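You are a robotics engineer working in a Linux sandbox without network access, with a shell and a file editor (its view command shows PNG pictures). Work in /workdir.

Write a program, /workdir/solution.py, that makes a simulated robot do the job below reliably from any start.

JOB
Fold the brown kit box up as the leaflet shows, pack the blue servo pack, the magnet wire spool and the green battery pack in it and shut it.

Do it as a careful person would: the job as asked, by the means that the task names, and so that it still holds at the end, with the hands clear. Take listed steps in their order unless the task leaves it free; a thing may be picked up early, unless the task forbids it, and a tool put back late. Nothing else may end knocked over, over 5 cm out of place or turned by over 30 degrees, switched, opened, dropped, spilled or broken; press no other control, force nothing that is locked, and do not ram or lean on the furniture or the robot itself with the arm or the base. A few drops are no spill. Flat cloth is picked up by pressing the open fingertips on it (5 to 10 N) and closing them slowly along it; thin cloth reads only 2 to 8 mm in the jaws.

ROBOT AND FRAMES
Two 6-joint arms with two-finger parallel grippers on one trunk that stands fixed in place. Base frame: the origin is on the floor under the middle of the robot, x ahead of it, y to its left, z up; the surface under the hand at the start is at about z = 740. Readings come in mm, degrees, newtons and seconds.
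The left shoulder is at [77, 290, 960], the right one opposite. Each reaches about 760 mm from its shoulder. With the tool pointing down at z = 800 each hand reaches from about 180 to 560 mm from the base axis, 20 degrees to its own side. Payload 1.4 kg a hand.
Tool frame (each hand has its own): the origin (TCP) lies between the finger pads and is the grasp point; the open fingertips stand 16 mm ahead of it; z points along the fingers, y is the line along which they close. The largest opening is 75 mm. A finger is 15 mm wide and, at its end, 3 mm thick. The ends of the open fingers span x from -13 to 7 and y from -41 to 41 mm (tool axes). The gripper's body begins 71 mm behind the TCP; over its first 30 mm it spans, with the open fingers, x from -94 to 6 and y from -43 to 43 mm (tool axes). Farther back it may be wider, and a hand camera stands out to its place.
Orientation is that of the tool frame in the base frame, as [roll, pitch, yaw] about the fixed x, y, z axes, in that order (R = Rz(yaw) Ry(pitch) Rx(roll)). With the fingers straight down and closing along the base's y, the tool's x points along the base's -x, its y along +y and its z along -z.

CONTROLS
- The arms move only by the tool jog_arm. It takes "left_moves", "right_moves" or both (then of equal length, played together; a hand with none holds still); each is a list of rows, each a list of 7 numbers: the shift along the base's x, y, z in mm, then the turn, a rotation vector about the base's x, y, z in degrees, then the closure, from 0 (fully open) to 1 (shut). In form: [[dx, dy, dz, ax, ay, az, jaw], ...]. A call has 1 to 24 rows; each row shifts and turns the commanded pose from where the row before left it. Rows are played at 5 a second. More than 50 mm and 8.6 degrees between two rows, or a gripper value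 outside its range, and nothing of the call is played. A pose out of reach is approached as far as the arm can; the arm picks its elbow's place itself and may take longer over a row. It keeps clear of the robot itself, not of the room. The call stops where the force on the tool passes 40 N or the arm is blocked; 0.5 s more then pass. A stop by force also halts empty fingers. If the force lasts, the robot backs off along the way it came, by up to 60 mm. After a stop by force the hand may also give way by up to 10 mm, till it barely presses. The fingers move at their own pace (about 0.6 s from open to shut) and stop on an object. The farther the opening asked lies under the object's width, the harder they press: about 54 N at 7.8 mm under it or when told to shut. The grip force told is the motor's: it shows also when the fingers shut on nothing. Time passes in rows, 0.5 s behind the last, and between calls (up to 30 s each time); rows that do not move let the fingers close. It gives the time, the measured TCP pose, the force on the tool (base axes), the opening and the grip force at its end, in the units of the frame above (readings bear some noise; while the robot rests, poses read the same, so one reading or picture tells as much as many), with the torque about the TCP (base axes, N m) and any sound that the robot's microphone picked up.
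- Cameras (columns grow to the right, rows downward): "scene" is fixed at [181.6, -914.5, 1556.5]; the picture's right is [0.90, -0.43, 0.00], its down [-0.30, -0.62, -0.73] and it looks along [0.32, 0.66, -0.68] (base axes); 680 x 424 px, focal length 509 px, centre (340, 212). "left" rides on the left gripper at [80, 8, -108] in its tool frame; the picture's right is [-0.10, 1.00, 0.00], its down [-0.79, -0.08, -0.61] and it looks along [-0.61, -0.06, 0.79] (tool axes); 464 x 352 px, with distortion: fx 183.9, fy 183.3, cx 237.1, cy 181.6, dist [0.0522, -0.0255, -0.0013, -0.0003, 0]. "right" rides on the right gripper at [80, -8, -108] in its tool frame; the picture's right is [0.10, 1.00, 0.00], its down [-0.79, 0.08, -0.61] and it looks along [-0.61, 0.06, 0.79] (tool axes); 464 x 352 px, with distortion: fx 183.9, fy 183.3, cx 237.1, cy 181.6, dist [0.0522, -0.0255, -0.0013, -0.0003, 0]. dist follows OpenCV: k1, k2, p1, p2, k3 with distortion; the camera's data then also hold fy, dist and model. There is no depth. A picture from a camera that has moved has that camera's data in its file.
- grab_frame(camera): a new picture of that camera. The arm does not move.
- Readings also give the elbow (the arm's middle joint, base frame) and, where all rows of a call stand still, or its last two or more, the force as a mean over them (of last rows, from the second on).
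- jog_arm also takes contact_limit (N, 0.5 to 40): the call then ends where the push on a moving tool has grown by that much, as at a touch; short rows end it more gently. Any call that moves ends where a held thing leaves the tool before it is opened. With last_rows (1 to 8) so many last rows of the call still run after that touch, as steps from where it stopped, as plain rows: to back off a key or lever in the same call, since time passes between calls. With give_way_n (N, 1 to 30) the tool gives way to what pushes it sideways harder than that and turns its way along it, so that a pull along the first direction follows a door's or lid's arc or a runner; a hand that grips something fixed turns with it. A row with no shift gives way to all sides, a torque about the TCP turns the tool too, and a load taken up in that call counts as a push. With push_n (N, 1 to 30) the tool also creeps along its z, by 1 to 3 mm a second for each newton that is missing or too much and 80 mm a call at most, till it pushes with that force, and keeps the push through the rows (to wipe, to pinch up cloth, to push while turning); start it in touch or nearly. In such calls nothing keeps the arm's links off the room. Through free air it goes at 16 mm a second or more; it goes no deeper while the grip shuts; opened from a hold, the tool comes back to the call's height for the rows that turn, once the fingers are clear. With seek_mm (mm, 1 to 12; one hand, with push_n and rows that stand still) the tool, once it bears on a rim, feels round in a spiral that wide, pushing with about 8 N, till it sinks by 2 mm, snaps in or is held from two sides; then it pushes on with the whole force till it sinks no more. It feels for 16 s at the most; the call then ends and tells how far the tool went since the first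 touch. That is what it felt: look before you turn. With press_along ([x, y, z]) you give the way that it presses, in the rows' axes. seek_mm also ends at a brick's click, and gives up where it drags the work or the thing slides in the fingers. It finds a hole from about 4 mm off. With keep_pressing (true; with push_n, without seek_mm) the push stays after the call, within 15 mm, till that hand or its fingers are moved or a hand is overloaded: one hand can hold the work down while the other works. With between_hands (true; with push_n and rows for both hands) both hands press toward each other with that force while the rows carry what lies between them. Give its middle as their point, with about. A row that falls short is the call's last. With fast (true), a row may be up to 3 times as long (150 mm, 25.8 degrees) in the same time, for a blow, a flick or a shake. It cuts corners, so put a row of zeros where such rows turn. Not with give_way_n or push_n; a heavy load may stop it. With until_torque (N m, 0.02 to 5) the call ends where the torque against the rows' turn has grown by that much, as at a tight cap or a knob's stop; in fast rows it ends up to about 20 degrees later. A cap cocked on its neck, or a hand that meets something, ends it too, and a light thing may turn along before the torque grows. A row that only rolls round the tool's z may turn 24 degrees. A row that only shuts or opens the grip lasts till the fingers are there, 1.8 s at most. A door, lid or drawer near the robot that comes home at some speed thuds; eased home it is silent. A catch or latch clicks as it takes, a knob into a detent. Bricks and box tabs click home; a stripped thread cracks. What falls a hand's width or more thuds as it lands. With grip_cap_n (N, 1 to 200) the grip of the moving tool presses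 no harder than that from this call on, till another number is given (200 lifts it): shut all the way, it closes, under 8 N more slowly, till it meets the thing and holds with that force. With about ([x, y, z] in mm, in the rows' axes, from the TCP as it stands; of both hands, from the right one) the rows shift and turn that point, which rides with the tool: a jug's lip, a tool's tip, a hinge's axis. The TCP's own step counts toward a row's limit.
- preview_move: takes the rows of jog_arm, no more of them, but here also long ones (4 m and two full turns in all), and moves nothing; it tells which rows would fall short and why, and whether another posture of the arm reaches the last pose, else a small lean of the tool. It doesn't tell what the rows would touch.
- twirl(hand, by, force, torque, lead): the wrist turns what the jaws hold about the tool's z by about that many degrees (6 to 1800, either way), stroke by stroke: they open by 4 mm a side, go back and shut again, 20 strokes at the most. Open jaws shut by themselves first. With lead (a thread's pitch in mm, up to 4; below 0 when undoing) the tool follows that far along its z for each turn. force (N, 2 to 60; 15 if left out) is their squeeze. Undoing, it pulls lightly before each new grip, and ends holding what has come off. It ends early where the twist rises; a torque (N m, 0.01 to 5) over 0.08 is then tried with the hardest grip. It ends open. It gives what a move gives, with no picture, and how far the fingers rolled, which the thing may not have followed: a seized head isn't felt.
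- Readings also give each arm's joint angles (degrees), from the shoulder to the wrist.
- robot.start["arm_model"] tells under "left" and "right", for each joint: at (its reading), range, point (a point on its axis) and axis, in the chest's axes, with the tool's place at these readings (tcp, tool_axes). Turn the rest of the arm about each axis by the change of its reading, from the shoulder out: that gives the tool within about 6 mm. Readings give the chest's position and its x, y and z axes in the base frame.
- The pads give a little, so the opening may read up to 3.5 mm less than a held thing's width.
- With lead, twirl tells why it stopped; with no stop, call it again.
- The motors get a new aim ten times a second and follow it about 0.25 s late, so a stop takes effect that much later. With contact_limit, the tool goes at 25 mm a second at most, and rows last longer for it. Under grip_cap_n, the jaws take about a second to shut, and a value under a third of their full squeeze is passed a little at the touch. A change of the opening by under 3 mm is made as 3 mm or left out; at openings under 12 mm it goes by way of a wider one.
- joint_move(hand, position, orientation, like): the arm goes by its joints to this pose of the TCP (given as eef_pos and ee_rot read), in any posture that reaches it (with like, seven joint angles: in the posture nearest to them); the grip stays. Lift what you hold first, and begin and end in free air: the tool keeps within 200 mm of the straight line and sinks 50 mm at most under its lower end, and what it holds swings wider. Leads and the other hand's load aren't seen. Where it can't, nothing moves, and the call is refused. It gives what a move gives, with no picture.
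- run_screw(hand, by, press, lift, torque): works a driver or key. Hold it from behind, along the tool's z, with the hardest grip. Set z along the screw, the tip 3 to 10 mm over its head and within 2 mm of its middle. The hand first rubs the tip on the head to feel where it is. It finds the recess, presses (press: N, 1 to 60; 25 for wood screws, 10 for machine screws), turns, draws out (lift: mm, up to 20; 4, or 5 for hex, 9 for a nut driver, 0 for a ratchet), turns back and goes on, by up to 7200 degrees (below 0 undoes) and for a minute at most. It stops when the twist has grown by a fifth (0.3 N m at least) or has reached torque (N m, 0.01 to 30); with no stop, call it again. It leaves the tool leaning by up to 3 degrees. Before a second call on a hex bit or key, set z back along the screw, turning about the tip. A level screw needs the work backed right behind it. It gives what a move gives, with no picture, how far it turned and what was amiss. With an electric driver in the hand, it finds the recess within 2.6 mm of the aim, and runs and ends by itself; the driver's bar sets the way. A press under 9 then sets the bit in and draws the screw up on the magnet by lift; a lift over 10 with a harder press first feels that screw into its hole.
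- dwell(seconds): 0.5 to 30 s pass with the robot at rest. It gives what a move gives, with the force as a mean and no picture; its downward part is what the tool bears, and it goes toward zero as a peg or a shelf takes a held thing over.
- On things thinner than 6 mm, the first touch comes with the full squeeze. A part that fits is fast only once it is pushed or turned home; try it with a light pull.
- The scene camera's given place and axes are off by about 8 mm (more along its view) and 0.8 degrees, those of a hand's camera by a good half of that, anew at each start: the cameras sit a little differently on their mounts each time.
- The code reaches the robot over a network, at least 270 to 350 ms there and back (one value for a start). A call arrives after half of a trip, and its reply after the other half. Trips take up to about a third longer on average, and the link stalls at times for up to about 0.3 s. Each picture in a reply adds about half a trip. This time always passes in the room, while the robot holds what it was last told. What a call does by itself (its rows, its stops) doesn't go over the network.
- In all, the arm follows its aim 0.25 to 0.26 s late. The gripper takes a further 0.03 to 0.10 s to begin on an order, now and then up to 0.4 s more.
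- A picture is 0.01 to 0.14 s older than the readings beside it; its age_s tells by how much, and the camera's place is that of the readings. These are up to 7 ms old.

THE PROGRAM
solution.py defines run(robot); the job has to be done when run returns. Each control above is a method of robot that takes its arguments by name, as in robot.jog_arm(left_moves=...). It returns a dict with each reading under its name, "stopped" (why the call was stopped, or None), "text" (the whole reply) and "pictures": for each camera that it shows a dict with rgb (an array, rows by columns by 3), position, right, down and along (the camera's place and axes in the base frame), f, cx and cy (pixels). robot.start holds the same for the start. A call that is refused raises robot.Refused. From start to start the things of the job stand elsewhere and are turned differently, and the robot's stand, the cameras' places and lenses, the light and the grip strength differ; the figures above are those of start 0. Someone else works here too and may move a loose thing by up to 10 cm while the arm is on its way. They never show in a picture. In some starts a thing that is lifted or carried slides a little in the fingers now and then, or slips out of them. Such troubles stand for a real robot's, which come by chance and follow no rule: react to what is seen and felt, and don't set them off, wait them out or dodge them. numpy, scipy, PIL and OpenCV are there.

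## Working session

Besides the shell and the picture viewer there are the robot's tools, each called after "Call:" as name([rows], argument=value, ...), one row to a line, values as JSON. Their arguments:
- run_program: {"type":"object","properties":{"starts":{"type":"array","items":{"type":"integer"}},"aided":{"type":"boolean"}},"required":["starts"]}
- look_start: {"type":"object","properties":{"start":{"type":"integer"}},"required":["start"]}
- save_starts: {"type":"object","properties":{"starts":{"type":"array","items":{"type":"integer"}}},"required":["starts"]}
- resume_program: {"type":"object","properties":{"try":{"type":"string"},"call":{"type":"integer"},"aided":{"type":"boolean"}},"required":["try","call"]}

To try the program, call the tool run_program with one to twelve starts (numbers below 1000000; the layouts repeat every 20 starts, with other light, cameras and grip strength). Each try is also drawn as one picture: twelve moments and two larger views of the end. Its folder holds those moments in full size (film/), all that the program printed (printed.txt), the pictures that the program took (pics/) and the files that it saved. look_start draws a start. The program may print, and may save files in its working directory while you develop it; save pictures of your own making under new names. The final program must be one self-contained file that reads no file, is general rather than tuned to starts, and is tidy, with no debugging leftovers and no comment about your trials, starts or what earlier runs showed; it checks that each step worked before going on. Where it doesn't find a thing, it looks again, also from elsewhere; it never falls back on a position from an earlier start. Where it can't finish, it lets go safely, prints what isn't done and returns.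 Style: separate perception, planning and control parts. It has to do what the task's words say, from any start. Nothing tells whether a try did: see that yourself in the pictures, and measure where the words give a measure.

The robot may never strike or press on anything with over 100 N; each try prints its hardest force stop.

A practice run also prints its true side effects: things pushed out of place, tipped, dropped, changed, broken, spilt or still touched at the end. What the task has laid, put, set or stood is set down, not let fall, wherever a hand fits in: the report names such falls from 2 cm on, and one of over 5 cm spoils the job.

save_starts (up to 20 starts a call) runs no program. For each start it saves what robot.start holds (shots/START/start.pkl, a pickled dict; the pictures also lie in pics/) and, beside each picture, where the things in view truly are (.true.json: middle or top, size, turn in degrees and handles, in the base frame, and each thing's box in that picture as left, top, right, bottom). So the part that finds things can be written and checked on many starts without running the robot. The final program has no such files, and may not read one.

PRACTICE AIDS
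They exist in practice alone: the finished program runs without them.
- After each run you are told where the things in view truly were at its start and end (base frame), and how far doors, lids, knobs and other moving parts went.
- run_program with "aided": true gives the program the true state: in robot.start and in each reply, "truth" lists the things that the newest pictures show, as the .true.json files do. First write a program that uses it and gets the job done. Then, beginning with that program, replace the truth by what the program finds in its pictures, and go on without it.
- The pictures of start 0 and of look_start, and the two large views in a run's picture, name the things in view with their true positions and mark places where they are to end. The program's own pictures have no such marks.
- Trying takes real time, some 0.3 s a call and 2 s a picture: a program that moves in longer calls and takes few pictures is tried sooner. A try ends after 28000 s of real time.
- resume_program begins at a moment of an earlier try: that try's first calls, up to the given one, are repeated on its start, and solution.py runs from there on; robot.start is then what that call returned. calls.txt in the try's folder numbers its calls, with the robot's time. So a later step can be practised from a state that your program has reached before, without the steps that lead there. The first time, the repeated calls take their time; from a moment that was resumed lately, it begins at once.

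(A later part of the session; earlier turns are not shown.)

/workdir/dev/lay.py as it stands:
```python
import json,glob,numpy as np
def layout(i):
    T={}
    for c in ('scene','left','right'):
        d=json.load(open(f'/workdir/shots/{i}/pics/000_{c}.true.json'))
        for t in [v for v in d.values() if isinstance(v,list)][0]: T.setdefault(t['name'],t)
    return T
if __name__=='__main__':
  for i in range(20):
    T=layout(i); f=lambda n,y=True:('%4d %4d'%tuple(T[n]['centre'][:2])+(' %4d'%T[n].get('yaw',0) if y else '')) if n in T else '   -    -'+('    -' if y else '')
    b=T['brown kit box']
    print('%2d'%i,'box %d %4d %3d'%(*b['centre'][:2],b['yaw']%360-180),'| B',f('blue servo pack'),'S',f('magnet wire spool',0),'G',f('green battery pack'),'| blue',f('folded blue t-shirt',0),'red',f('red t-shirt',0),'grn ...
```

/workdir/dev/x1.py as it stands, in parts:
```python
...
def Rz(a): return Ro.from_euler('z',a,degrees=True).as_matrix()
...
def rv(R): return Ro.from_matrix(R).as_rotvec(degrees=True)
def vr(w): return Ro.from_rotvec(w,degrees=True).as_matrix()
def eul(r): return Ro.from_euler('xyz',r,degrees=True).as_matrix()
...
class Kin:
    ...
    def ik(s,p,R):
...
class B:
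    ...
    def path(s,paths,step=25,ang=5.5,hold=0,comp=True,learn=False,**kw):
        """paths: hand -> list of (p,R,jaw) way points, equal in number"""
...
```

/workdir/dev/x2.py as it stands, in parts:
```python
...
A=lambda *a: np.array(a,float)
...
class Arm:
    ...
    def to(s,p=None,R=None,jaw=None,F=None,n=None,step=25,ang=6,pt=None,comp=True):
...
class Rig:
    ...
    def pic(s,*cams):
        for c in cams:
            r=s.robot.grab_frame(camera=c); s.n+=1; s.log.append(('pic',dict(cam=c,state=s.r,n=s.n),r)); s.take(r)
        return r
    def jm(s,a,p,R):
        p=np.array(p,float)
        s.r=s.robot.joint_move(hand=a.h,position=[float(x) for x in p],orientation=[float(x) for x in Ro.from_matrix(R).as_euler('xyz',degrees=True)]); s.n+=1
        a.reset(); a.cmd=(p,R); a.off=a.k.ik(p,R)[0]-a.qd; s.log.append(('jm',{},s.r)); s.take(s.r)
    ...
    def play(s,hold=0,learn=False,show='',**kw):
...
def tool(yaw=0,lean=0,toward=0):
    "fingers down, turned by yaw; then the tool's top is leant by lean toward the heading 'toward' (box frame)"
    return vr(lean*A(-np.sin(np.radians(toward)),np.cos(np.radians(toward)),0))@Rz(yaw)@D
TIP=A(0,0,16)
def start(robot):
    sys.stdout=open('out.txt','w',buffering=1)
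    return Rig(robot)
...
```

```bash
cd /workdir; cat > solution.py <<'EOF'
import sys; sys.path.insert(0,'/workdir/dev')
from x2 import *
def run(robot):
    g=start(robot); L,R=g.arms; out=[]
    rng=np.random.default_rng(2); U=rng.uniform
    def prev(a,p0,Q,d,n=23):
        rows=[[*(p0-a.cmd[0]),*rv(Q@a.cmd[1].T),a.jaw]]+[[*d,0,0,0,a.jaw]]*n
        t=time.time(); r=robot.preview_move(**{a.h+'_moves':[[float(x) for x in w] for w in rows]})
        out.append(dict(h=a.h,p0=p0,Q=Q,d=d,jaw=a.jaw,text=r['text'],other=(L if a is R else R).cmd,ojaw=(L if a is R else R).jaw,dt=time.time()-t))
    def rnd(sg): return tool(-sg*U(-60,140),U(0,40),U(0,360))
    try:
        g.jm(L,[310,420,950],D); g.jm(R,[380,-100,900],D)
        n=0
        while n<120:
            p=A(400,U(-420,150),U(757,900) if n%3==0 else U(757,800)); Q=rnd(-1)
            if not all(R.k.ik(p-[x,0,0],Q)[1] for x in (0,60,120,180)): continue
            n+=1; prev(R,p,Q,A(-14,0,0))
        for k in range(8):
            while True:
                pl=A(U(300,450),U(20,120),800); Ql=tool(-U(-30,110),U(0,35),U(0,180))
                if L.k.ik(pl,Ql)[1]: break
            R.to(A(380,-280,860),D,k%2); L.to(pl,Ql,k//2%2); g.play()
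            n=0
            while n<25:
                p=pl+A(U(-120,120),-340,U(-30,50)); Q=rnd(-1)
                if p[0]<270 or not all(R.k.ik(p+[0,x,0],Q)[1] for x in (0,80,160,240)): continue
                n+=1; prev(R,p,Q,A(0,15,0))
    finally: pickle.dump(out,open('prev.pkl','wb'))
EOF
```

```text
(no output)
```

Call:
run_program(starts=[15])

```text
start 15: the program ran to its end; ended at 141 s after 330 calls; force stops 0; side effects: none; picture: runs/015_start15/film.png
truly, at the start (base frame, mm): brown kit box middle [370.0, 62.0, 741.0], turned -179.0 degrees; blue servo pack middle [599.0, 108.0, 752.0], turned 80.0 degrees; brown kit box inside top [370.0, 60.0, 743.0], turned -179.0 degrees; magnet wire spool middle [598.0, -19.0, 751.0], turned 16.0 degrees; green battery pack middle [564.0, -115.0, 751.0], turned -117.0 degrees; brown kit box right lid wing middle [276.0, -137.0, 741.0], turned to 0.0 degrees (shut 90.0, open 0.0); brown kit box right front ear middle [259.0, 160.0, 741.0], turned to -0.0 degrees (shut 90.0, open 0.0); brown kit box front wall middle [368.0, 161.0, 741.0], turned to -0.0 degrees (shut 90.0, open 0.0); brown kit box lid middle [374.0, -132.0, 741.0], turned to 0.0 degrees (shut 90.0, open 0.0); brown kit box wall top middle [367.0, 189.0, 741.0], turned to -0.0 degrees (shut 90.0, open 0.0); brown kit box right side middle [261.0, 59.0, 741.0], turned to -0.0 degrees (shut 90.0, open 0.0); brown kit box right back ear middle [264.0, -39.0, 741.0], turned to 0.0 degrees (shut 90.0, open 0.0); brown kit box inner wall middle [367.0, 216.0, 741.0], turned to 0.0 degrees (shut 90.0, open 0.0); brown kit box back wall middle [372.0, -38.0, 741.0], turned to -0.0 degrees (shut 90.0, open 0.0);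 brown kit box lid flap middle [376.0, -221.0, 741.0], turned to 0.0 degrees (shut 90.0, open 0.0); brown kit box left lid wing middle [472.0, -133.0, 741.0], turned to 0.0 degrees (shut 90.0, open 0.0)
truly, at the end (base frame, mm): brown kit box middle [370.0, 62.0, 741.0], turned -179.0 degrees; blue servo pack middle [599.0, 108.0, 752.0], turned 80.0 degrees; brown kit box inside top [370.0, 60.0, 743.0], turned -179.0 degrees; magnet wire spool middle [598.0, -19.0, 751.0], turned 16.0 degrees; green battery pack middle [564.0, -115.0, 751.0], turned -117.0 degrees; brown kit box left side middle [479.0, 64.0, 741.0], turned to -0.0 degrees (shut 90.0, open 0.0); folded blue t-shirt middle [396.0, -350.0, 771.0], turned -89.0 degrees; brown kit box left back ear middle [481.0, -35.0, 741.0], turned to 0.0 degrees (shut 90.0, open 0.0); folded blue t-shirt middle [399.0, -346.0, 750.0], turned -91.0 degrees; brown kit box left front ear middle [476.0, 164.0, 741.0], turned to -0.0 degrees (shut 90.0, open 0.0); brown kit box back wall middle [372.0, -38.0, 741.0], turned to -0.0 degrees (shut 90.0, open 0.0); brown kit box lid flap middle [376.0, -221.0, 741.0], turned to 0.0 degrees (shut 90.0, open 0.0); brown kit box front wall middle [368.0, 161.0, 741.0], turned to -0.0 degrees (shut 90.0, open 0.0); brown kit box wall top middle [367.0, 189.0, 741.0], turned to -0.0 degrees (shut 90.0, open 0.0); brown kit box inner wall middle [367.0, 216.0, 741.0], turned to 0.0 degrees (shut 90.0, open 0.0); brown kit box right side middle [261.0, 59.0, 741.0], turned to -0.0 degrees (shut 90.0, open 0.0)
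truly, parts that move: brown kit box right lid wing turns from 90 (shut) to 0 (open) degrees: 0 at the start, 0 to 0 on the way, 0 at the end; brown kit box right front ear turns from 90 (shut) to 0 (open) degrees: -0 at the start, -0 to -0 on the way, -0 at the end; brown kit box front wall turns from 90 (shut) to 0 (open) degrees: -0 at the start, -0 to -0 on the way, -0 at the end; brown kit box lid turns from 90 (shut) to 0 (open) degrees: 0 at the start, 0 to 0 on the way, 0 at the end; brown kit box wall top turns from 90 (shut) to 0 (open) degrees: -0 at the start, -0 to -0 on the way, -0 at the end; brown kit box right side turns from 90 (shut) to 0 (open) degrees: -0 at the start, -0 to -0 on the way, -0 at the end; brown kit box right back ear turns from 90 (shut) to 0 (open) degrees: 0 at the start, 0 to 0 on the way, 0 at the end; brown kit box inner wall turns from 90 (shut) to 0 (open) degrees: 0 at the start, 0 to 0 on the way, 0 at the end
```

```bash
cd /workdir; python3 -c "
import pickle,glob
o=pickle.load(open(sorted(glob.glob('runs/*'))[-1]+'/prev.pkl','rb'))
print(len(o),sum(x['dt'] for x in o)/len(o))
for i in (0,1,125,130): print(o[i]['text'][:700]); print('--')
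"
```

```text
320 0.8734287522733212
right hand would fall short: row 13, 14, 15, 16, 17, 18, 19, 20, 21, 22, 23, 24 (row 13: the arm would meet the robot's body; short by 17.0 mm and 0.0 degrees; no clear posture reaches the last pose from here)
--
right hand would fall short: row 14, 15, 16, 17, 18, 19, 20, 21, 22, 23, 24 (row 14: the arm would meet the robot's body; short by 4.0 mm and 0.0 degrees; no clear posture reaches the last pose from here)
--
right hand would fall short: row 15, 16, 17, 18, 19, 20, 21, 22, 23, 24 (row 15: the arm would meet the other arm; short by 18.0 mm and 0.0 degrees; no clear posture reaches the last pose from here; it does with the tool turned by [12.0, -27.0, 3.0] degrees about the base axes)
--
right hand would fall short: row 15, 16, 17, 18, 19, 20, 21, 22, 23, 24 (row 15: the arm would meet the other arm; short by 12.0 mm and 0.0 degrees; no clear posture reaches the last pose from here; it does with the tool turned by [4.0, -14.0, 2.0] degrees about the base axes)
--
```

```bash
cd /workdir; cat > dev/cfit.py <<'EOF'
import sys,re; sys.path.insert(0,'/workdir/dev')
from x2 import *
from collections import Counter
o=pickle.load(open('/workdir/runs/015_start15/prev.pkl','rb'))
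S=[]
for x in o:
    m=re.search(r"\(row (\d+): ([^;]*); short by ([\d.]+) mm and ([\d.]+)",x['text'])
    if not m: x['why']='free'; continue
    x['row']=int(m[1]); x['why']=m[2]; x['short']=float(m[3]); x['sa']=float(m[4]); x['p']=x['p0']+x['d']*(x['row']-1.5)
if __name__=='__main__':
    print(Counter((i>=120,x['why']) for i,x in enumerate(o)))
    print(Counter(x['row'] for x in o if 'row' in x))
    B=[x for x in o[:120] if 'body' in x['why']]
    print(np.array([x['short'] for x in B]).round())
    for x in sorted(B,key=lambda x:x['p'][1])[::3]:
        p,Q=x['p'],x['Q']; W=p-Q@A(44,0,166.25); cam=p+Q@A(80,-8,-108); bd=p+Q@A(-44,0,-86)
        print(p.round(),'W',W.round(),'cam',cam.round(),'body',bd.round(),x['short'])
EOF
python3 dev/cfit.py
```

```text
Counter({(True, 'the arm would meet the other arm'): 182, (False, "the arm would meet the robot's body"): 117, (True, 'free'): 11, (True, "the arm would meet the robot's body"): 3, (True, "the arm can't take that pose from this posture"): 3, (False, 'free'): 2, (False, 'joint 6 at its end (1 is at the shoulder)'): 1, (True, 'joint 4 at its end (1 is at the shoulder)'): 1})
Counter({17: 38, 14: 35, 16: 34, 15: 33, 13: 32, 18: 20, 19: 20, 12: 17, 11: 16, 20: 13, 10: 10, 9: 9, 23: 6, 24: 6, 22: 6, 21: 5, 8: 3, 1: 2, 6: 1, 2: 1})
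[17.  4. 10. 12. 13.  3. 15.  8.  6. 13.  3. 15. 13. 14.  7. 11.  9.  5.  5.  4.  8. 12. 10. 12. 12.  3. 16.  4.  9.  5. 12. 15. 14. 10.  5. 10. 12.  5. 14.  8. 14. 11. 14. 17.  7. 11.  7.  6. 10.
  9. 16. 16. 16.  7.  4.  8. 14.  8.  4. 12.  5. 16.  7.  3.  4. 10. 11. 12. 18. 14.  9. 17. 13.  8. 12. 14.  9.  9.  7. 15. 11. 14.  4.  4. 10. 12.  9.  8. 17.  8. 15. 12. 13. 13.  6.  9. 13. 12.
 12. 13. 12.  4.  8. 13. 11. 14.  9.  7. 16.  7. 12. 12. 12. 10. 10.  6.  4.]
[ 197. -407.  854.] W [ 264. -297.  968.] cam [ 192. -412.  988.] body [ 242. -336.  901.] 16.0
[ 183. -388.  865.] W [ 241. -308. 1006.] cam [ 117. -362.  980.] body [ 233. -343.  934.] 5.0
[ 225. -380.  801.] W [ 217. -333.  967.] cam [ 218. -458.  911.] body [ 223. -335.  887.] 14.0
[ 239. -371.  768.] W [ 216. -317.  930.] cam [ 184. -437.  872.] body [ 236. -324.  852.] 5.0
[ 253. -360.  757.] W [ 250. -253.  892.] cam [ 317. -372.  875.] body [ 240. -288.  820.] 12.0
[ 169. -340.  892.] W [ 205. -449. 1021.] cam [ 119. -342. 1017.] body [ 201. -411.  950.] 9.0
[ 225. -331.  764.] W [ 283. -363.  922.] cam [ 166. -401.  862.] body [ 274. -339.  846.] 7.0
[ 183. -322.  779.] W [ 241. -329.  941.] cam [ 112. -335.  893.] body [ 234. -326.  861.] 6.0
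[ 225. -311.  799.] W [ 234. -255.  962.] cam [ 190. -375.  913.] body [ 239. -263.  882.] 8.0
[ 183. -299.  782.] W [ 251. -244.  929.] cam [ 136. -315.  907.] body [ 237. -262.  853.] 12.0
[ 267. -285.  764.] W [ 269. -392.  899.] cam [ 174. -300.  861.] body [ 285. -352.  831.] 11.0
[ 169. -272.  817.] W [ 279. -293.  948.] cam [ 141. -295.  947.] body [ 245. -283.  876.] 16.0
[ 211. -260.  792.] W [ 230. -252.  962.] cam [ 121. -290.  888.] body [ 241. -251.  883.] 10.0
[ 239. -248.  761.] W [ 291. -197.  917.] cam [ 165. -199.  862.] body [ 287. -226.  842.] 13.0
[ 183. -227.  779.] W [ 236. -237.  943.] cam [ 112. -209.  892.] body [ 231. -238.  863.] 8.0
[ 281. -220.  773.] W [ 211. -149.  913.] cam [ 300. -253.  902.] body [ 233. -167.  838.] 9.0
[ 141. -210.  877.] W [ 180. -119. 1018.] cam [ 156. -253. 1004.] body [ 165. -143.  943.] 9.0
[ 267. -188.  779.] W [ 202. -115.  920.] cam [ 176. -238.  866.] body [ 244. -132.  854.] 3.0
[ 225. -181.  768.] W [ 226. -131.  933.] cam [ 227. -257.  880.] body [ 227. -134.  853.] 10.0
[ 183. -170.  846.] W [ 195. -171. 1018.] cam [  84. -163.  937.] body [ 210. -174.  939.] 4.0
[ 225. -161.  769.] W [214. -70. 915.] cam [ 202. -206.  894.] body [224. -94. 839.] 16.0
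[ 211. -142.  816.] W [ 241. -148.  986.] cam [ 258. -245.  890.] body [ 223. -126.  911.] 10.0
[ 211. -126.  777.] W [237. -91. 944.] cam [ 171. -196.  885.] body [237. -91. 864.] 14.0
[ 295. -108.  774.] W [283. -42. 933.] cam [184. -71. 842.] body [309. -74. 864.] 12.0
[ 295. -100.  763.] W [266. -44. 923.] cam [ 188. -122.  842.] body [298. -61. 852.] 10.0
[225. -71. 793.] W [229. -33. 961.] cam [ 203. -152.  898.] body [234. -31. 881.] 11.0
[295. -65. 778.] W [283. -45. 949.] cam [185. -42. 852.] body [308. -58. 874.] 10.0
[197. -58. 775.] W [240. -58. 941.] cam [ 136. -121.  877.] body [237. -47. 862.] 11.0
[197. -40. 845.] W [ 212.  -41. 1016.] cam [117.  18. 936.] body [221. -53. 938.] 8.0
[211. -25. 799.] W [221. -98. 954.] cam [130.  -8. 905.] body [233. -77. 878.] 13.0
[267. -20. 777.] W [182.  74. 893.] cam [259. -38. 910.] body [215.  45. 826.] 6.0
[211.  -0. 784.] W [257. -36. 946.] cam [177.  64. 897.] body [246. -37. 867.] 7.0
[239.   5. 759.] W [214.  51. 923.] cam [212. -74. 865.] body [230.  49. 844.] 5.0
[309.  16. 773.] W [237. -17. 926.] cam [185.  46. 816.] body [287. -13. 862.] 14.0
[239.  39. 792.] W [194. 121. 937.] cam [146.   4. 884.] body [229.  98. 868.] 4.0
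[281.  55. 761.] W [277.  37. 932.] cam [193. -14. 836.] body [296.  55. 857.] 3.0
[211.  74. 871.] W [161. -28. 999.] cam [103.  86. 950.] body [199.   5. 937.] 5.0
[267.  81. 784.] W [239.  61. 953.] cam [174. 140. 861.] body [266.  55. 877.] 10.0
[225. 118. 792.] W [227. 118. 964.] cam [195.  18. 877.] body [234. 137. 886.] 12.0
```

```bash
cd /workdir; cat > dev/cfit2.py <<'EOF'
from cfit import *
from scipy.optimize import least_squares
# tool-frame balls: x,y,z,r,jaw-coupled(0/1), mirrored in y(0/1), cam-side y sign
P0=np.array([[-3,3,8,9],[-14,8,-28,18],[-22,14,-60,26],[-20,24,-88,26],[-70,24,-88,26],[-44,0,-125,38],[-44,0,-166,38],[82,8,-115,30],[35,4,-135,22]],float)
def balls(P,rl,h,p,Q,jaw):
    w=37.5*(1-jaw); C=[];r=[]
    for i,(x,y,z,rr) in enumerate(P):
        if i<5:
            for s in (1,-1): C.append([x,s*(y+w*(i<3)),z]); r.append(rr)
        else: C.append([x,y*(1 if h=='left' else -1),z]); r.append(rr)
    C=p+np.array(C)@Q.T
    return C,r
def links(h,p,Q):
    k=Kin(h); q=k.ik(p,Q)[0]; Z=Rz(k.s*q[0]); a=Ry(q[1]); b=Ry(q[1]+q[2]); cc=Ry(q[1]+q[2]+q[3])
    E=k.o+Z@(A(20,0,0)+a@[0,0,264]); J4=E+Z@b@[-60,0,245]; W=J4+Z@cc@[0,0,74]
    return np.array([(W+J4)/2,J4,J4+Z@b@[0,0,-60],J4+Z@b@[0,0,-120],J4+Z@b@[0,0,-180]])
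Dt=[]
for x in o:
    if 'row' in x and x['row']>2 and ('body' in x['why'] or 'other' in x['why']) and x['sa']<1:
        u=x['d']/np.linalg.norm(x['d']); p=x['p0']+x['d']*(x['row']-1)-u*x['short']
        Dt.append((x,p,links(x['h'],p,x['Q']),links('left',*x['other'])))
def res(v,det=False):
    P=v[:36].reshape(9,4); rl=v[36:39]; X0,Z0,Z1,mg=v[39:43]; out=[]; who=[]
    RL=[rl[0],rl[1],rl[2],rl[2],rl[2]]
    for x,p,l1,l2 in Dt:
        C,r=balls(P,rl,x['h'],p,x['Q'],x['jaw']); C=np.vstack([C,l1]); r=np.r_[r,RL]
        if 'body' in x['why']:
            dx=C[:,0]-X0; dz=np.maximum(C[:,2]-Z1,Z0-C[:,2]); d=np.hypot(np.maximum(dx,0),np.maximum(dz,0))+np.minimum(np.maximum(dx,dz),0)-r
        else:
            C2,r2=balls(P,rl,'left',*x['other'],x['ojaw']); C2=np.vstack([C2,l2]); r2=np.r_[r2,RL]
            d=(np.linalg.norm(C[:,None]-C2[None],axis=2)-r[:,None]-r2[None]-mg).min(1)
        out.append(d.min()); who.append(d.argmin())
    if det: return np.array(out),who
    return np.r_[out,(v-v0)*0.25]
v0=np.r_[P0.ravel(),36,38,35,160,790,865,8]
s=least_squares(res,v0,loss='soft_l1',f_scale=4,max_nfev=25)
print(s.x[:36].reshape(9,4).round(),s.x[36:].round())
r,who=res(s.x,True); b=np.array(['body' in d[0]['why'] for d in Dt])
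print(r[b].std(),np.percentile(r[b],[0,5,50,95,100]),r[~b].std(),np.percentile(r[~b],[0,5,50,95,100]),Counter(np.array(who)[b].tolist()),Counter(np.array(who)[~b].tolist()))
EOF
cd dev; time python3 cfit2.py
```

```text
[[  12.    1.    9.   17.]
 [   3.   26.  -54.   19.]
 [ -26.   31.  -56.   16.]
 [  -3.   53.  -92.   19.]
 [ -86.   58.  -74.   24.]
 [ -40.   -5. -129.   20.]
 [ -53.    7. -189.   73.]
 [  90.   10. -128.   25.]
 [  29.  -23. -121.   20.]] [ 36.  73.  35. 147. 788. 864. -19.]
4.737711212602538 [-21.5  -4.2   0.    7.5  22. ] 8.71240800306455 [-25.3 -14.2  -0.1  17.1  30.8] Counter({2: 24, 8: 22, 12: 20, 3: 17, 0: 13, 1: 11, 4: 5, 6: 2, 13: 2, 11: 1}) Counter({11: 59, 8: 39, 6: 20, 15: 18, 9: 12, 12: 10, 4: 7, 2: 6, 5: 5, 13: 4, 10: 1, 7: 1})
real	0m22.071s
user	0m23.329s
sys	0m0.156s
```

```bash
cd /workdir; cat > dev/v0.py <<'EOF'
import sys,cv2; sys.path.insert(0,'/workdir/dev')
from x2 import *
from scipy.ndimage import map_coordinates
from scipy.optimize import least_squares
class Cam:
    def __init__(s,pic):
        s.rgb=np.asarray(pic['rgb']); s.p=np.array(pic['position'],float)
        M=np.array([pic['right'],pic['down'],pic['along']],float).T; U,_,V=np.linalg.svd(M); s.R=U@V
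        s.f=A(pic['f'],pic.get('fy',pic['f'])); s.c=A(pic['cx'],pic['cy']); s.k=np.array(pic.get('dist',[0]*5),float)
        f=cv2.GaussianBlur(s.rgb.astype(np.float32),(0,0),.7); s.lum=f.mean(2); s.br=(f[...,0]-f[...,2])/(f.sum(2)+30)
    def proj(s,P,e=np.zeros(6)):
        Q=(P-s.p-e[:3])@(vr(e[3:])@s.R); z=np.maximum(Q[:,2],1); x,y=Q[:,0]/z,Q[:,1]/z; r=np.minimum(x*x+y*y,3)
        k1,k2,p1,p2,k3=s.k; d=1+k1*r+k2*r*r+k3*r**3
        return np.c_[x*d+2*p1*x*y+p2*(r+2*x*x),y*d+p1*(r+2*y*y)+2*p2*x*y]*s.f+s.c,Q[:,2]
HALF=np.array([(0,176),(30,176),(30,179),(62,179),(62,176),(80,176),(80,130),(84,124),(84,74.5),(86.5,74.5),(86.5,129.8),(120,129.8),(131,112),(131,71.2),(133.4,71.2),(133.4,-71.2),(131,-71.2),(131,-108),(120,-126.4),(86.5,-126.4),(86.5,-74.5),(84,-74.5),(84,-123.7),(79.5,-123.7),(79.5,-128),(92,-135),(104,-148),(116.5,-172),(116.5,-240),(79.5,-256),(79.5,-262.7),(75,-262.7),(62,-302.7),(0,-302.7)])
def samples(half,step=5):
    P=np.vstack([half,half[::-1][1:-1]*[-1,1]]); S=[];N=[]
    for a,b in zip(P,np.roll(P,-1,0)):
        l=np.linalg.norm(b-a); t=(b-a)/l
        if l<8: continue
        for k in np.linspace(3,l-3,max(1,int(l/step))):
            m=a+t*k
            if 83<abs(m[0])<88 and 72<abs(m[1])<130: continue
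            S.append(m); N.append([-t[1],t[0]])
    return np.array(S),np.array(N)
def fit(cam,pb,Rb,half=HALF,e=np.zeros(6),ranges=(22,14,8,5,3,3)):
    S,N=samples(half); N3=np.c_[N,0*N[:,0]]@Rb.T; P0=pb+np.c_[S,0*S[:,0]]@Rb.T
    for rg in ranges:
        P=P0+np.outer(((cam.p+e[:3]-P0)*N3).sum(1)<0,[0,0,2.7])
        x,z=cam.proj(P,e); t=cam.proj(P+np.cross(N3,[0,0,1]),e)[0]-x; n=np.c_[-t[:,1],t[:,0]]; n/=np.linalg.norm(n,axis=1)[:,None]
        n*=np.sign(((cam.proj(P+N3,e)[0]-x)*n).sum(1))[:,None]
        k=np.arange(-rg-3,rg+3.1,.5); X=x[:,None]+n[:,None]*k[:,None]
        b=map_coordinates(cam.br,[X[...,1],X[...,0]],order=1,cval=np.nan); l=map_coordinates(cam.lum,[X[...,1],X[...,0]],order=1,cval=0)
        gr=np.nan_to_num(b[:,4:-8]-b[:,8:-4],nan=0)*(l[:,12:]>0.85*l[:,:-12])*(l[:,:-12]>45)*(b[:,:-12]>0.11)
        i=gr.argmax(1); r=np.arange(len(i)); ok=(gr[r,i]>0.03)&(z>30)&(i>0)&(i<gr.shape[1]-1)
        i=np.clip(i,1,gr.shape[1]-2); a0,a1,a2=gr[r,i-1],gr[r,i],gr[r,i+1]; d=k[6:-6][i]+.25*(a0-a2)/np.minimum(a0-2*a1+a2,-1e-9)
        Y=(x+n*d[:,None])[ok]; Pk=P[ok]; nk=n[ok]
        s=least_squares(lambda v:np.r_[((cam.proj(Pk,v)[0]-Y)*nk).sum(1),v*[.03,.03,.03,.1,.1,.1]],e,loss='cauchy',f_scale=max(.7,rg/5)); e=s.x
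    return e,ok.sum(),np.median(np.abs(s.fun[:-6]))
def rect(cam,e,pb,Rb,sc=2.5):
    u,v=np.meshgrid(np.arange(150,-150,-1/sc),np.arange(200,-320,-1/sc),indexing='ij')
    x,z=cam.proj(pb+np.c_[u.ravel(),v.ravel(),0*u.ravel()+2.7]@Rb.T,e); x=x.reshape(*u.shape,2).astype(np.float32); z=z.reshape(u.shape)
    im=cv2.remap(cam.rgb,x[...,0],x[...,1],cv2.INTER_CUBIC).astype(float)
    return im,(im.mean(2)>70)*(z>30)*((cam.p[2]-740)/np.maximum(z,30)**2)**3
if __name__=='__main__':
    acc=0;W=0;out=[]
    for run in ('009_start15','009_start3'):
        log=pickle.load(open('/workdir/runs/'+run+'/log.pkl','rb'))
        b=[t for k,d,r in log for t in r.get('truth',[]) if t['name']=='brown kit box'][0]; pb=A(*b['centre'][:2],740); Rb=Rz(b['yaw']+180)
        for k,d,r in log:
            if k!='pic' or d['cam']=='scene': continue
            h=d['cam']; cam=Cam(r['pictures'][h]); e,n,m=fit(cam,pb,Rb); st=d['state']; p=np.array(st[h+'_eef_pos']); R=eul(st[h+'_ee_rot'])
            tip=p+R@TIP; dt=e[:3]+(vr(e[3:])-np.eye(3))@(tip-cam.p)
            print(run[4:],h[0],n,'%.2f'%m,'tip',dt,'rot',e[3:],'rot(tool)',R.T@e[3:],'q',Kin(h).ik(p,R)[0].round())
            out.append((run,h,p,R,cam.p,cam.R,e,n,m))
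            if m<.6 and n>60: im,w=rect(cam,e,pb,Rb); acc=acc+im*w[...,None]; W=W+w
    im=(acc/(W[...,None]+1e-30)).clip(0,255).astype(np.uint8)[...,::-1].copy()
    P=np.vstack([HALF,HALF[::-1]*[-1,1]]); cv2.polylines(im,[np.round(np.c_[200-HALF[:,1],150-HALF[:,0]]*2.5*16).astype(np.int32)],False,(0,0,255),1,shift=4)
    cv2.imwrite('/workdir/view/a.png',im); pickle.dump(out,open('/workdir/dev/cal.pkl','wb'))
EOF
python3 dev/v0.py | head -28
```

```text
start15 l 201 0.33 tip [-0.   7.2  3.3] rot [ 0.1 -0.2 -0.3] rot(tool) [-0.2 -0.1  0.3] q [19. 36. 99. 49. 82. -8.]
start15 l 109 0.32 tip [  9.8   5.5 -13.9] rot [-0.6  0.6 -2.5] rot(tool) [ 2.2 -0.4  1.3] q [ 32.  22. 118.  -1.  84. -19.]
start15 l 212 0.33 tip [-3.1  8.6  0.5] rot [ 0.6 -0.1 -0.5] rot(tool) [-0.5  0.1  0.7] q [ 36.  17. 123.  31. 101.  12.]
start15 l 160 0.27 tip [ 7.4 10.6 -1.6] rot [ 1.1  0.6 -1. ] rot(tool) [1.  0.1 1.2] q [ 63.  11. 122.  22. 103. -58.]
start15 l 183 0.22 tip [6.5 4.8 0.7] rot [-0.2  1.4 -1.1] rot(tool) [ 1.  -1.1  1. ] q [ 33.  29. 104.  29. 104. -83.]
start15 l 146 0.22 tip [ 6.7 11.9 -2.2] rot [ 0.3  0.3 -0.5] rot(tool) [0.5 0.1 0.4] q [ 46.  33.  90.  42.  76. -58.]
start15 l 147 0.20 tip [ 8.3 13.   3.3] rot [ 1.2  1.3 -1.4] rot(tool) [1.9 0.1 1.2] q [ 65.  -3. 152.  -4. 108. -42.]
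start15 l 165 0.27 tip [ 2.6 11.4 -0.8] rot [ 0.6 -0.1 -0.7] rot(tool) [-0.   0.4  0.8] q [ 44.  28.  93.  40.  87. -37.]
start15 l 185 0.28 tip [3.8 6.5 1.3] rot [-0.1  0.2 -0.6] rot(tool) [ 0.2 -0.1  0.6] q [ 42.  11. 120.  51.  90. -45.]
start15 l 147 0.24 tip [-0.1 14.  -4.1] rot [ 0.9 -0.6  0. ] rot(tool) [-1.1  0.1  0.3] q [ 43.  22. 106.  29.  64.  15.]
start15 l 155 0.20 tip [-5.  10.9 -3.9] rot [ 1.3 -0.5 -0.5] rot(tool) [-1.3 -0.   0.8] q [ 43.  26. 108.  22.  69.  42.]
start15 l 208 0.34 tip [-0.5  5.6  2. ] rot [ 0.3 -0.5 -0.5] rot(tool) [-0.6 -0.2  0.4] q [38. 27. 96. 64. 87.  2.]
start15 l 107 0.32 tip [ 5.   6.6 -0.3] rot [ 0.8  0.4 -1.4] rot(tool) [ 0.9 -0.4  1.4] q [ 37.  22. 121.  -4.  90. -76.]
start15 l 126 0.29 tip [-4.6  4.1 -4.7] rot [ 0.2 -1.  -0.8] rot(tool) [ 0.3 -0.5  1.2] q [  8.  20. 115.  17.  66.  15.]
start15 r 106 0.27 tip [ -7.1   6.8 -10.5] rot [-0.9 -2.3 -1.9] rot(tool) [ 2.1 -2.   0.9] q [ 48.  52.  54.  49. 103.  31.]
start15 r 109 0.22 tip [ -4.2   2.2 -10. ] rot [-0.3 -1.4 -2. ] rot(tool) [ 1.9 -0.6  1.3] q [ 53.  45.  80.  30. 114.  18.]
start15 r 168 0.25 tip [-4.8  2.  -6.9] rot [-0.2 -0.7 -0.5] rot(tool) [ 0.6 -0.6  0.1] q [ 42.  16. 123.  24.  75.  14.]
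start15 r 114 0.42 tip [-10.3   5.7  -3.4] rot [-0.2 -1.9 -1.4] rot(tool) [ 0.4 -2.2  0.6] q [29. 32. 89. 33. 84. 35.]
start15 r 78 0.13 tip [ 0.  -7.  -3.6] rot [-0.4 -0.9 -1.1] rot(tool) [1.1 0.8 0.7] q [ 49.  57.  63.  36. 111. -39.]
start15 r 109 0.16 tip [-3.3 -1.6 -8.5] rot [-0.2 -0.4 -0.1] rot(tool) [ 0.4 -0.2 -0.1] q [45. 45. 79. 29. 84.  9.]
start15 r 152 0.21 tip [-4.9  2.1 -5.1] rot [ 0.2 -0.7 -0.7] rot(tool) [ 0.4 -0.8  0.6] q [ 31.  18. 109.  30.  89.  10.]
start15 r 140 0.15 tip [ -2.7   0.2 -10.9] rot [ 0.1 -1.  -0.7] rot(tool) [ 1.  -0.5  0.6] q [ 66.  35.  96.  35. 106.   9.]
start15 r 167 0.25 tip [ 2.9 -2.6 -5.9] rot [-0.5 -0.5 -0.7] rot(tool) [0.5 0.7 0.5] q [ 27.  41.  73.  57.  73. -79.]
start15 r 90 0.21 tip [-2.1  2.9 -7. ] rot [ 0.2 -1.2 -1.1] rot(tool) [-0.3 -1.1  1.1] q [39. 44. 85. 40. 97. 55.]
start15 r 153 0.30 tip [ 0.5  3.5 -4.5] rot [-0.1  0.  -0.6] rot(tool) [ 0.  -0.2  0.6] q [ 26.  32. 103.  37.  75.  42.]
start15 r 109 0.30 tip [ 7.1  0.3 -2. ] rot [-2.1  0.4  0.1] rot(tool) [-1.3  1.7  0.1] q [ 57.  33. 100.  41.  82. -60.]
start15 r 141 0.22 tip [ 3.9 -0.9 -4.1] rot [-0.3  0.2 -0.5] rot(tool) [-0.3  0.3  0.4] q [ 45.  22. 114.  22.  97. -69.]
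start15 r 251 0.24 tip [-4.5  2.  -4.5] rot [-0.  -0.8 -0.2] rot(tool) [ 0.4 -0.7 -0.1] q [ 30.  -5. 136.  22.  79.   6.]
```

View /workdir/view/a.png

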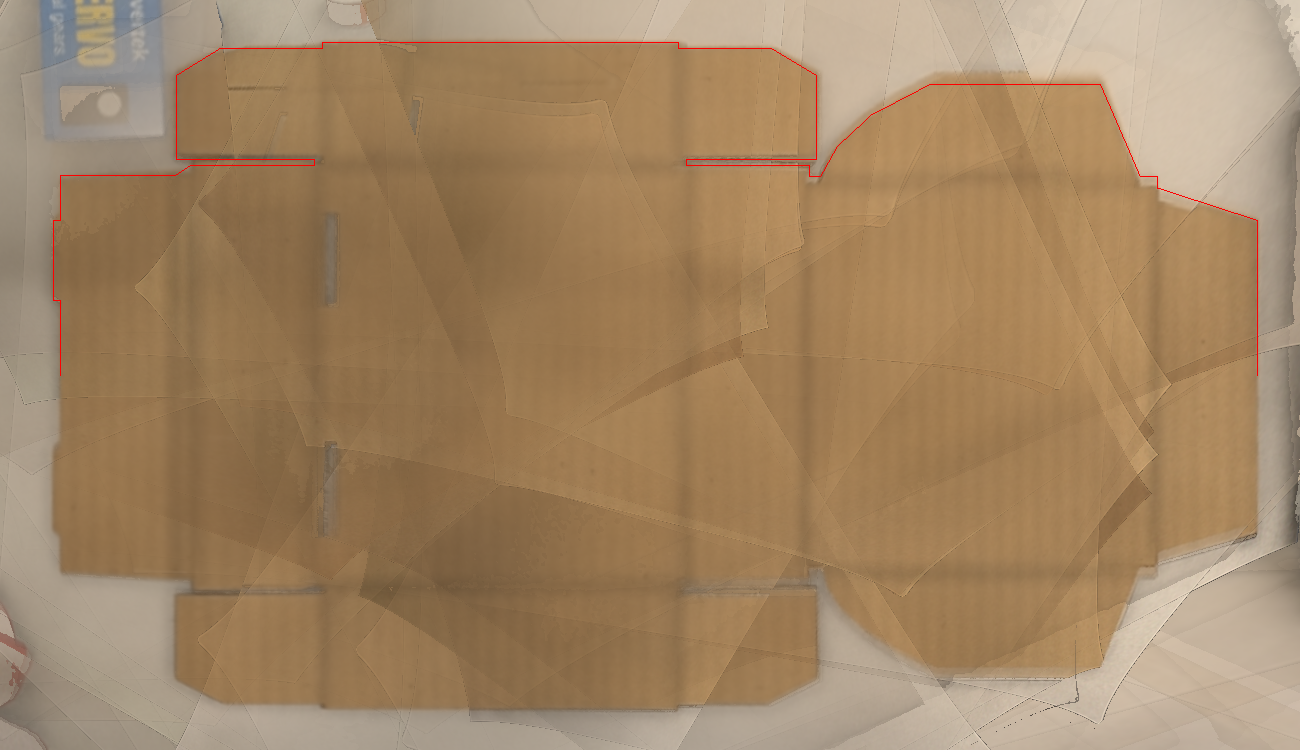

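```bash
cd /workdir; cat > dev/v1.py <<'EOF'
from v0 import *
import v0
half=np.array([(0,176),(28,176),(28,179),(63,179),(63,176),(79.5,176),(81,124),(84,124),(84,74.5),(86.5,74.5),(86.5,129.8),(120,129.8),(131,112),(131,71.2),(133.4,71.2),(133.4,-71.2),(131,-71.2),(131,-108),(120,-126.4),(86.5,-126.4),(86.5,-74.5),(84,-74.5),(84,-123.7),(79.5,-123.7),(79.5,-128),(93,-136),(106,-151),(121,-176),(121,-240),(79.5,-256),(79.5,-262.7),(72,-262.7),(63,-302.7),(0,-302.7)],float)
pics=[]
for run in ('009_start15','009_start3'):
    log=pickle.load(open('/workdir/runs/'+run+'/log.pkl','rb'))
    b=[t for k,d,r in log for t in r.get('truth',[]) if t['name']=='brown kit box'][0]; pb=A(*b['centre'][:2],740); Rb=Rz(b['yaw']+180)
    for k,d,r in log:
        if k=='pic' and d['cam']!='scene': pics.append([Cam(r['pictures'][d['cam']]),pb,Rb,None])
acc=0;W=0
for p in pics:
    cam,pb,Rb,_=p; e,n,m=fit(cam,pb,Rb,half); p[3]=e
    if m<.4 and n>130:
        im,w=rect(cam,e,pb,Rb,4); w=w**.5*(cv2.erode((im.mean(2)>85).astype(np.uint8),np.ones((3,3)))); b=(im[...,0]-im[...,2])/(im.sum(2)+30); acc=acc+b*w; W=W+w
im=acc/(W+1e-30); im=(im[:600]*W[:600]+(im*W)[::-1][:600])/(W[:600]+W[::-1][:600]+1e-30)
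im=cv2.cvtColor(((im-.03)/.17*255).clip(0,255).astype(np.uint8),cv2.COLOR_GRAY2BGR)
cv2.polylines(im,[np.round(np.c_[200-half[:,1],150-half[:,0]]*4*16).astype(np.int32)],False,(0,0,255),1,shift=4)
for v in range(-300,200,20): cv2.putText(im,str(v),((200-v)*4-12,12),0,.4,(0,255,255)); cv2.line(im,((200-v)*4,15),((200-v)*4,25),(0,255,255))
for u in range(20,150,20): cv2.putText(im,str(u),(0,(150-u)*4+4),0,.4,(0,255,255))
cv2.imwrite('/workdir/view/a.png',im[:520,:2040])
from lay import layout
Q={}
for i in range(20):
    T=layout(i); b=T['brown kit box']; Rb=Rz(b['yaw']+180)
    for k,t in T.items():
        if 'pivot' in t:
            f=lambda x:(Rb.T@(np.array(x)-b['centre']))[:2]; Q.setdefault(k[14:],[]).append(np.r_[f(t['pivot']),f(t['centre'])])
for k,v in Q.items(): print(k,np.mean(v,0))
EOF
cd dev; python3 v1.py
```

```text
front wall [-0.  74.4 -0.1 99.2]
wall top [ -0.1 123.6  -0.1 127.2]
back wall [  0.3 -74.7   0.3 -99.4]
inner wall [ -0.  130.3  -0.1 154.6]
lid [   0.3 -123.6    0.3 -193.3]
left back ear [109.3 -71.5 108.6 -99. ]
right front ear [-109.3   71.1 -108.5  100.4]
left lid wing [  79.6 -193.4   98.2 -196.6]
left front ear [109.   71.4 108.3 100.8]
right side [ -84.    -0.1 -108.7   -0.2]
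right lid wing [ -79.1 -193.4  -97.8 -196.4]
right back ear [-109.   -71.4 -108.3  -98.8]
left side [ 83.9   0.4 108.6   0.3]
lid flap [   0.6 -262.6    0.7 -282.7]
```

View /workdir/view/a.png

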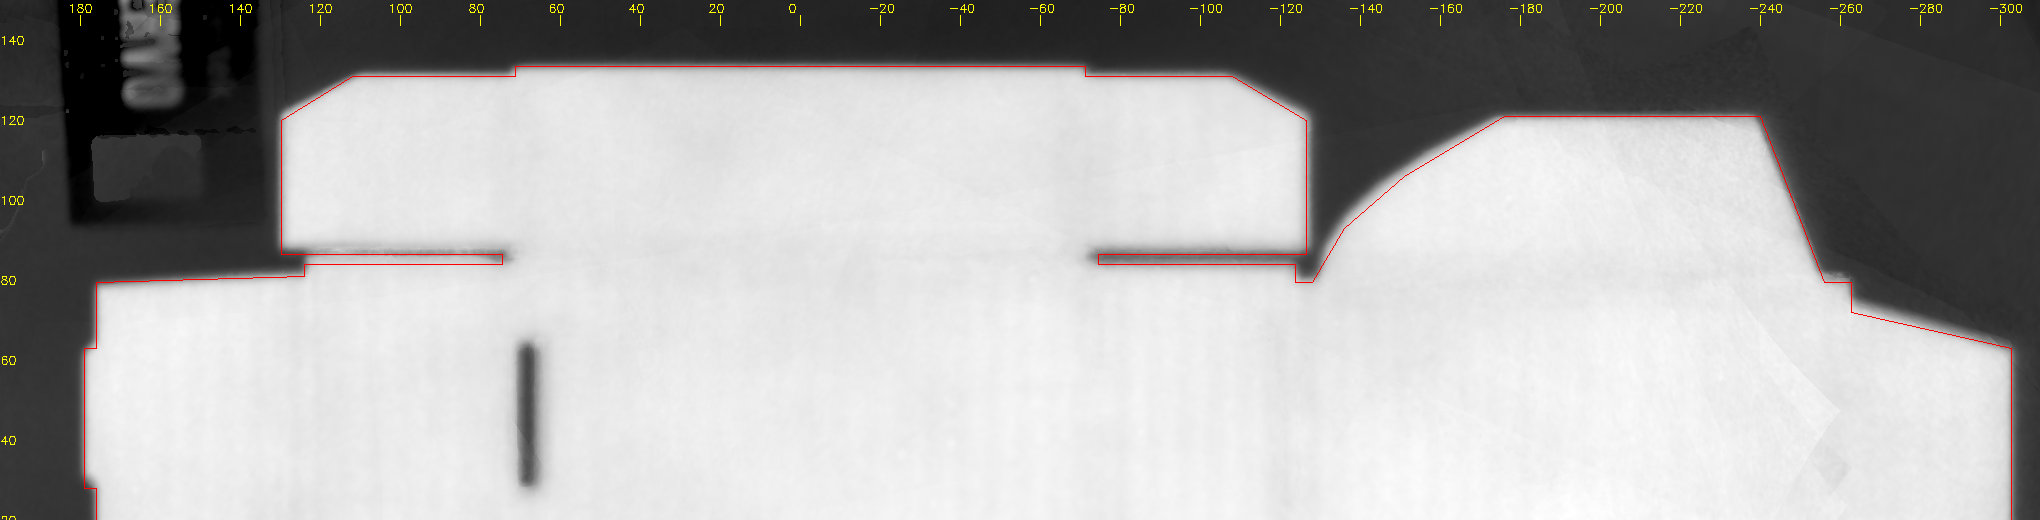

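```bash
cd /workdir; cat > dev/v2.py <<'EOF'
from v0 import *
ims=[]
for i in (0,3,5,15):
  st=pickle.load(open(f'/workdir/shots/{i}/start.pkl','rb')); row=[]
  for h in H:
    cam=Cam(st['pictures'][h]); p=np.array(st[h+'_eef_pos']); R=eul(st[h+'_ee_rot'])
    if i==0: print(h,R.T@(cam.p-p),(R.T@cam.R).round(3).tolist())
    pts=np.array([[x,y,z] for y in (-37.5,37.5) for x,z in ((0,16),(7,0),(7,-40),(-7,16))])
    x,_=cam.proj(p+pts@R.T)
    x0,y0=130,140; im=cv2.resize(cam.rgb[y0:y0+110,x0:x0+215,::-1],None,fx=4,fy=4,interpolation=cv2.INTER_CUBIC); im=(255*(im/255.)**.6).astype(np.uint8)
    for q in x: cv2.circle(im,tuple(((q-[x0,y0]+.5)*4).astype(int)),3,(0,0,255),-1)
    row.append(im)
  ims.append(np.hstack(row))
cv2.imwrite('/workdir/view/a.png',np.vstack(ims[:3]))
EOF
cd dev; python3 v2.py
```

```text
left [  79.7    7.  -108.5] [[-0.098, -0.787, -0.61], [0.995, -0.077, -0.06], [0.0, -0.613, 0.79]]
right [  79.1   -8.7 -108.3] [[0.098, -0.786, -0.61], [0.995, 0.076, 0.061], [-0.001, -0.613, 0.79]]
```

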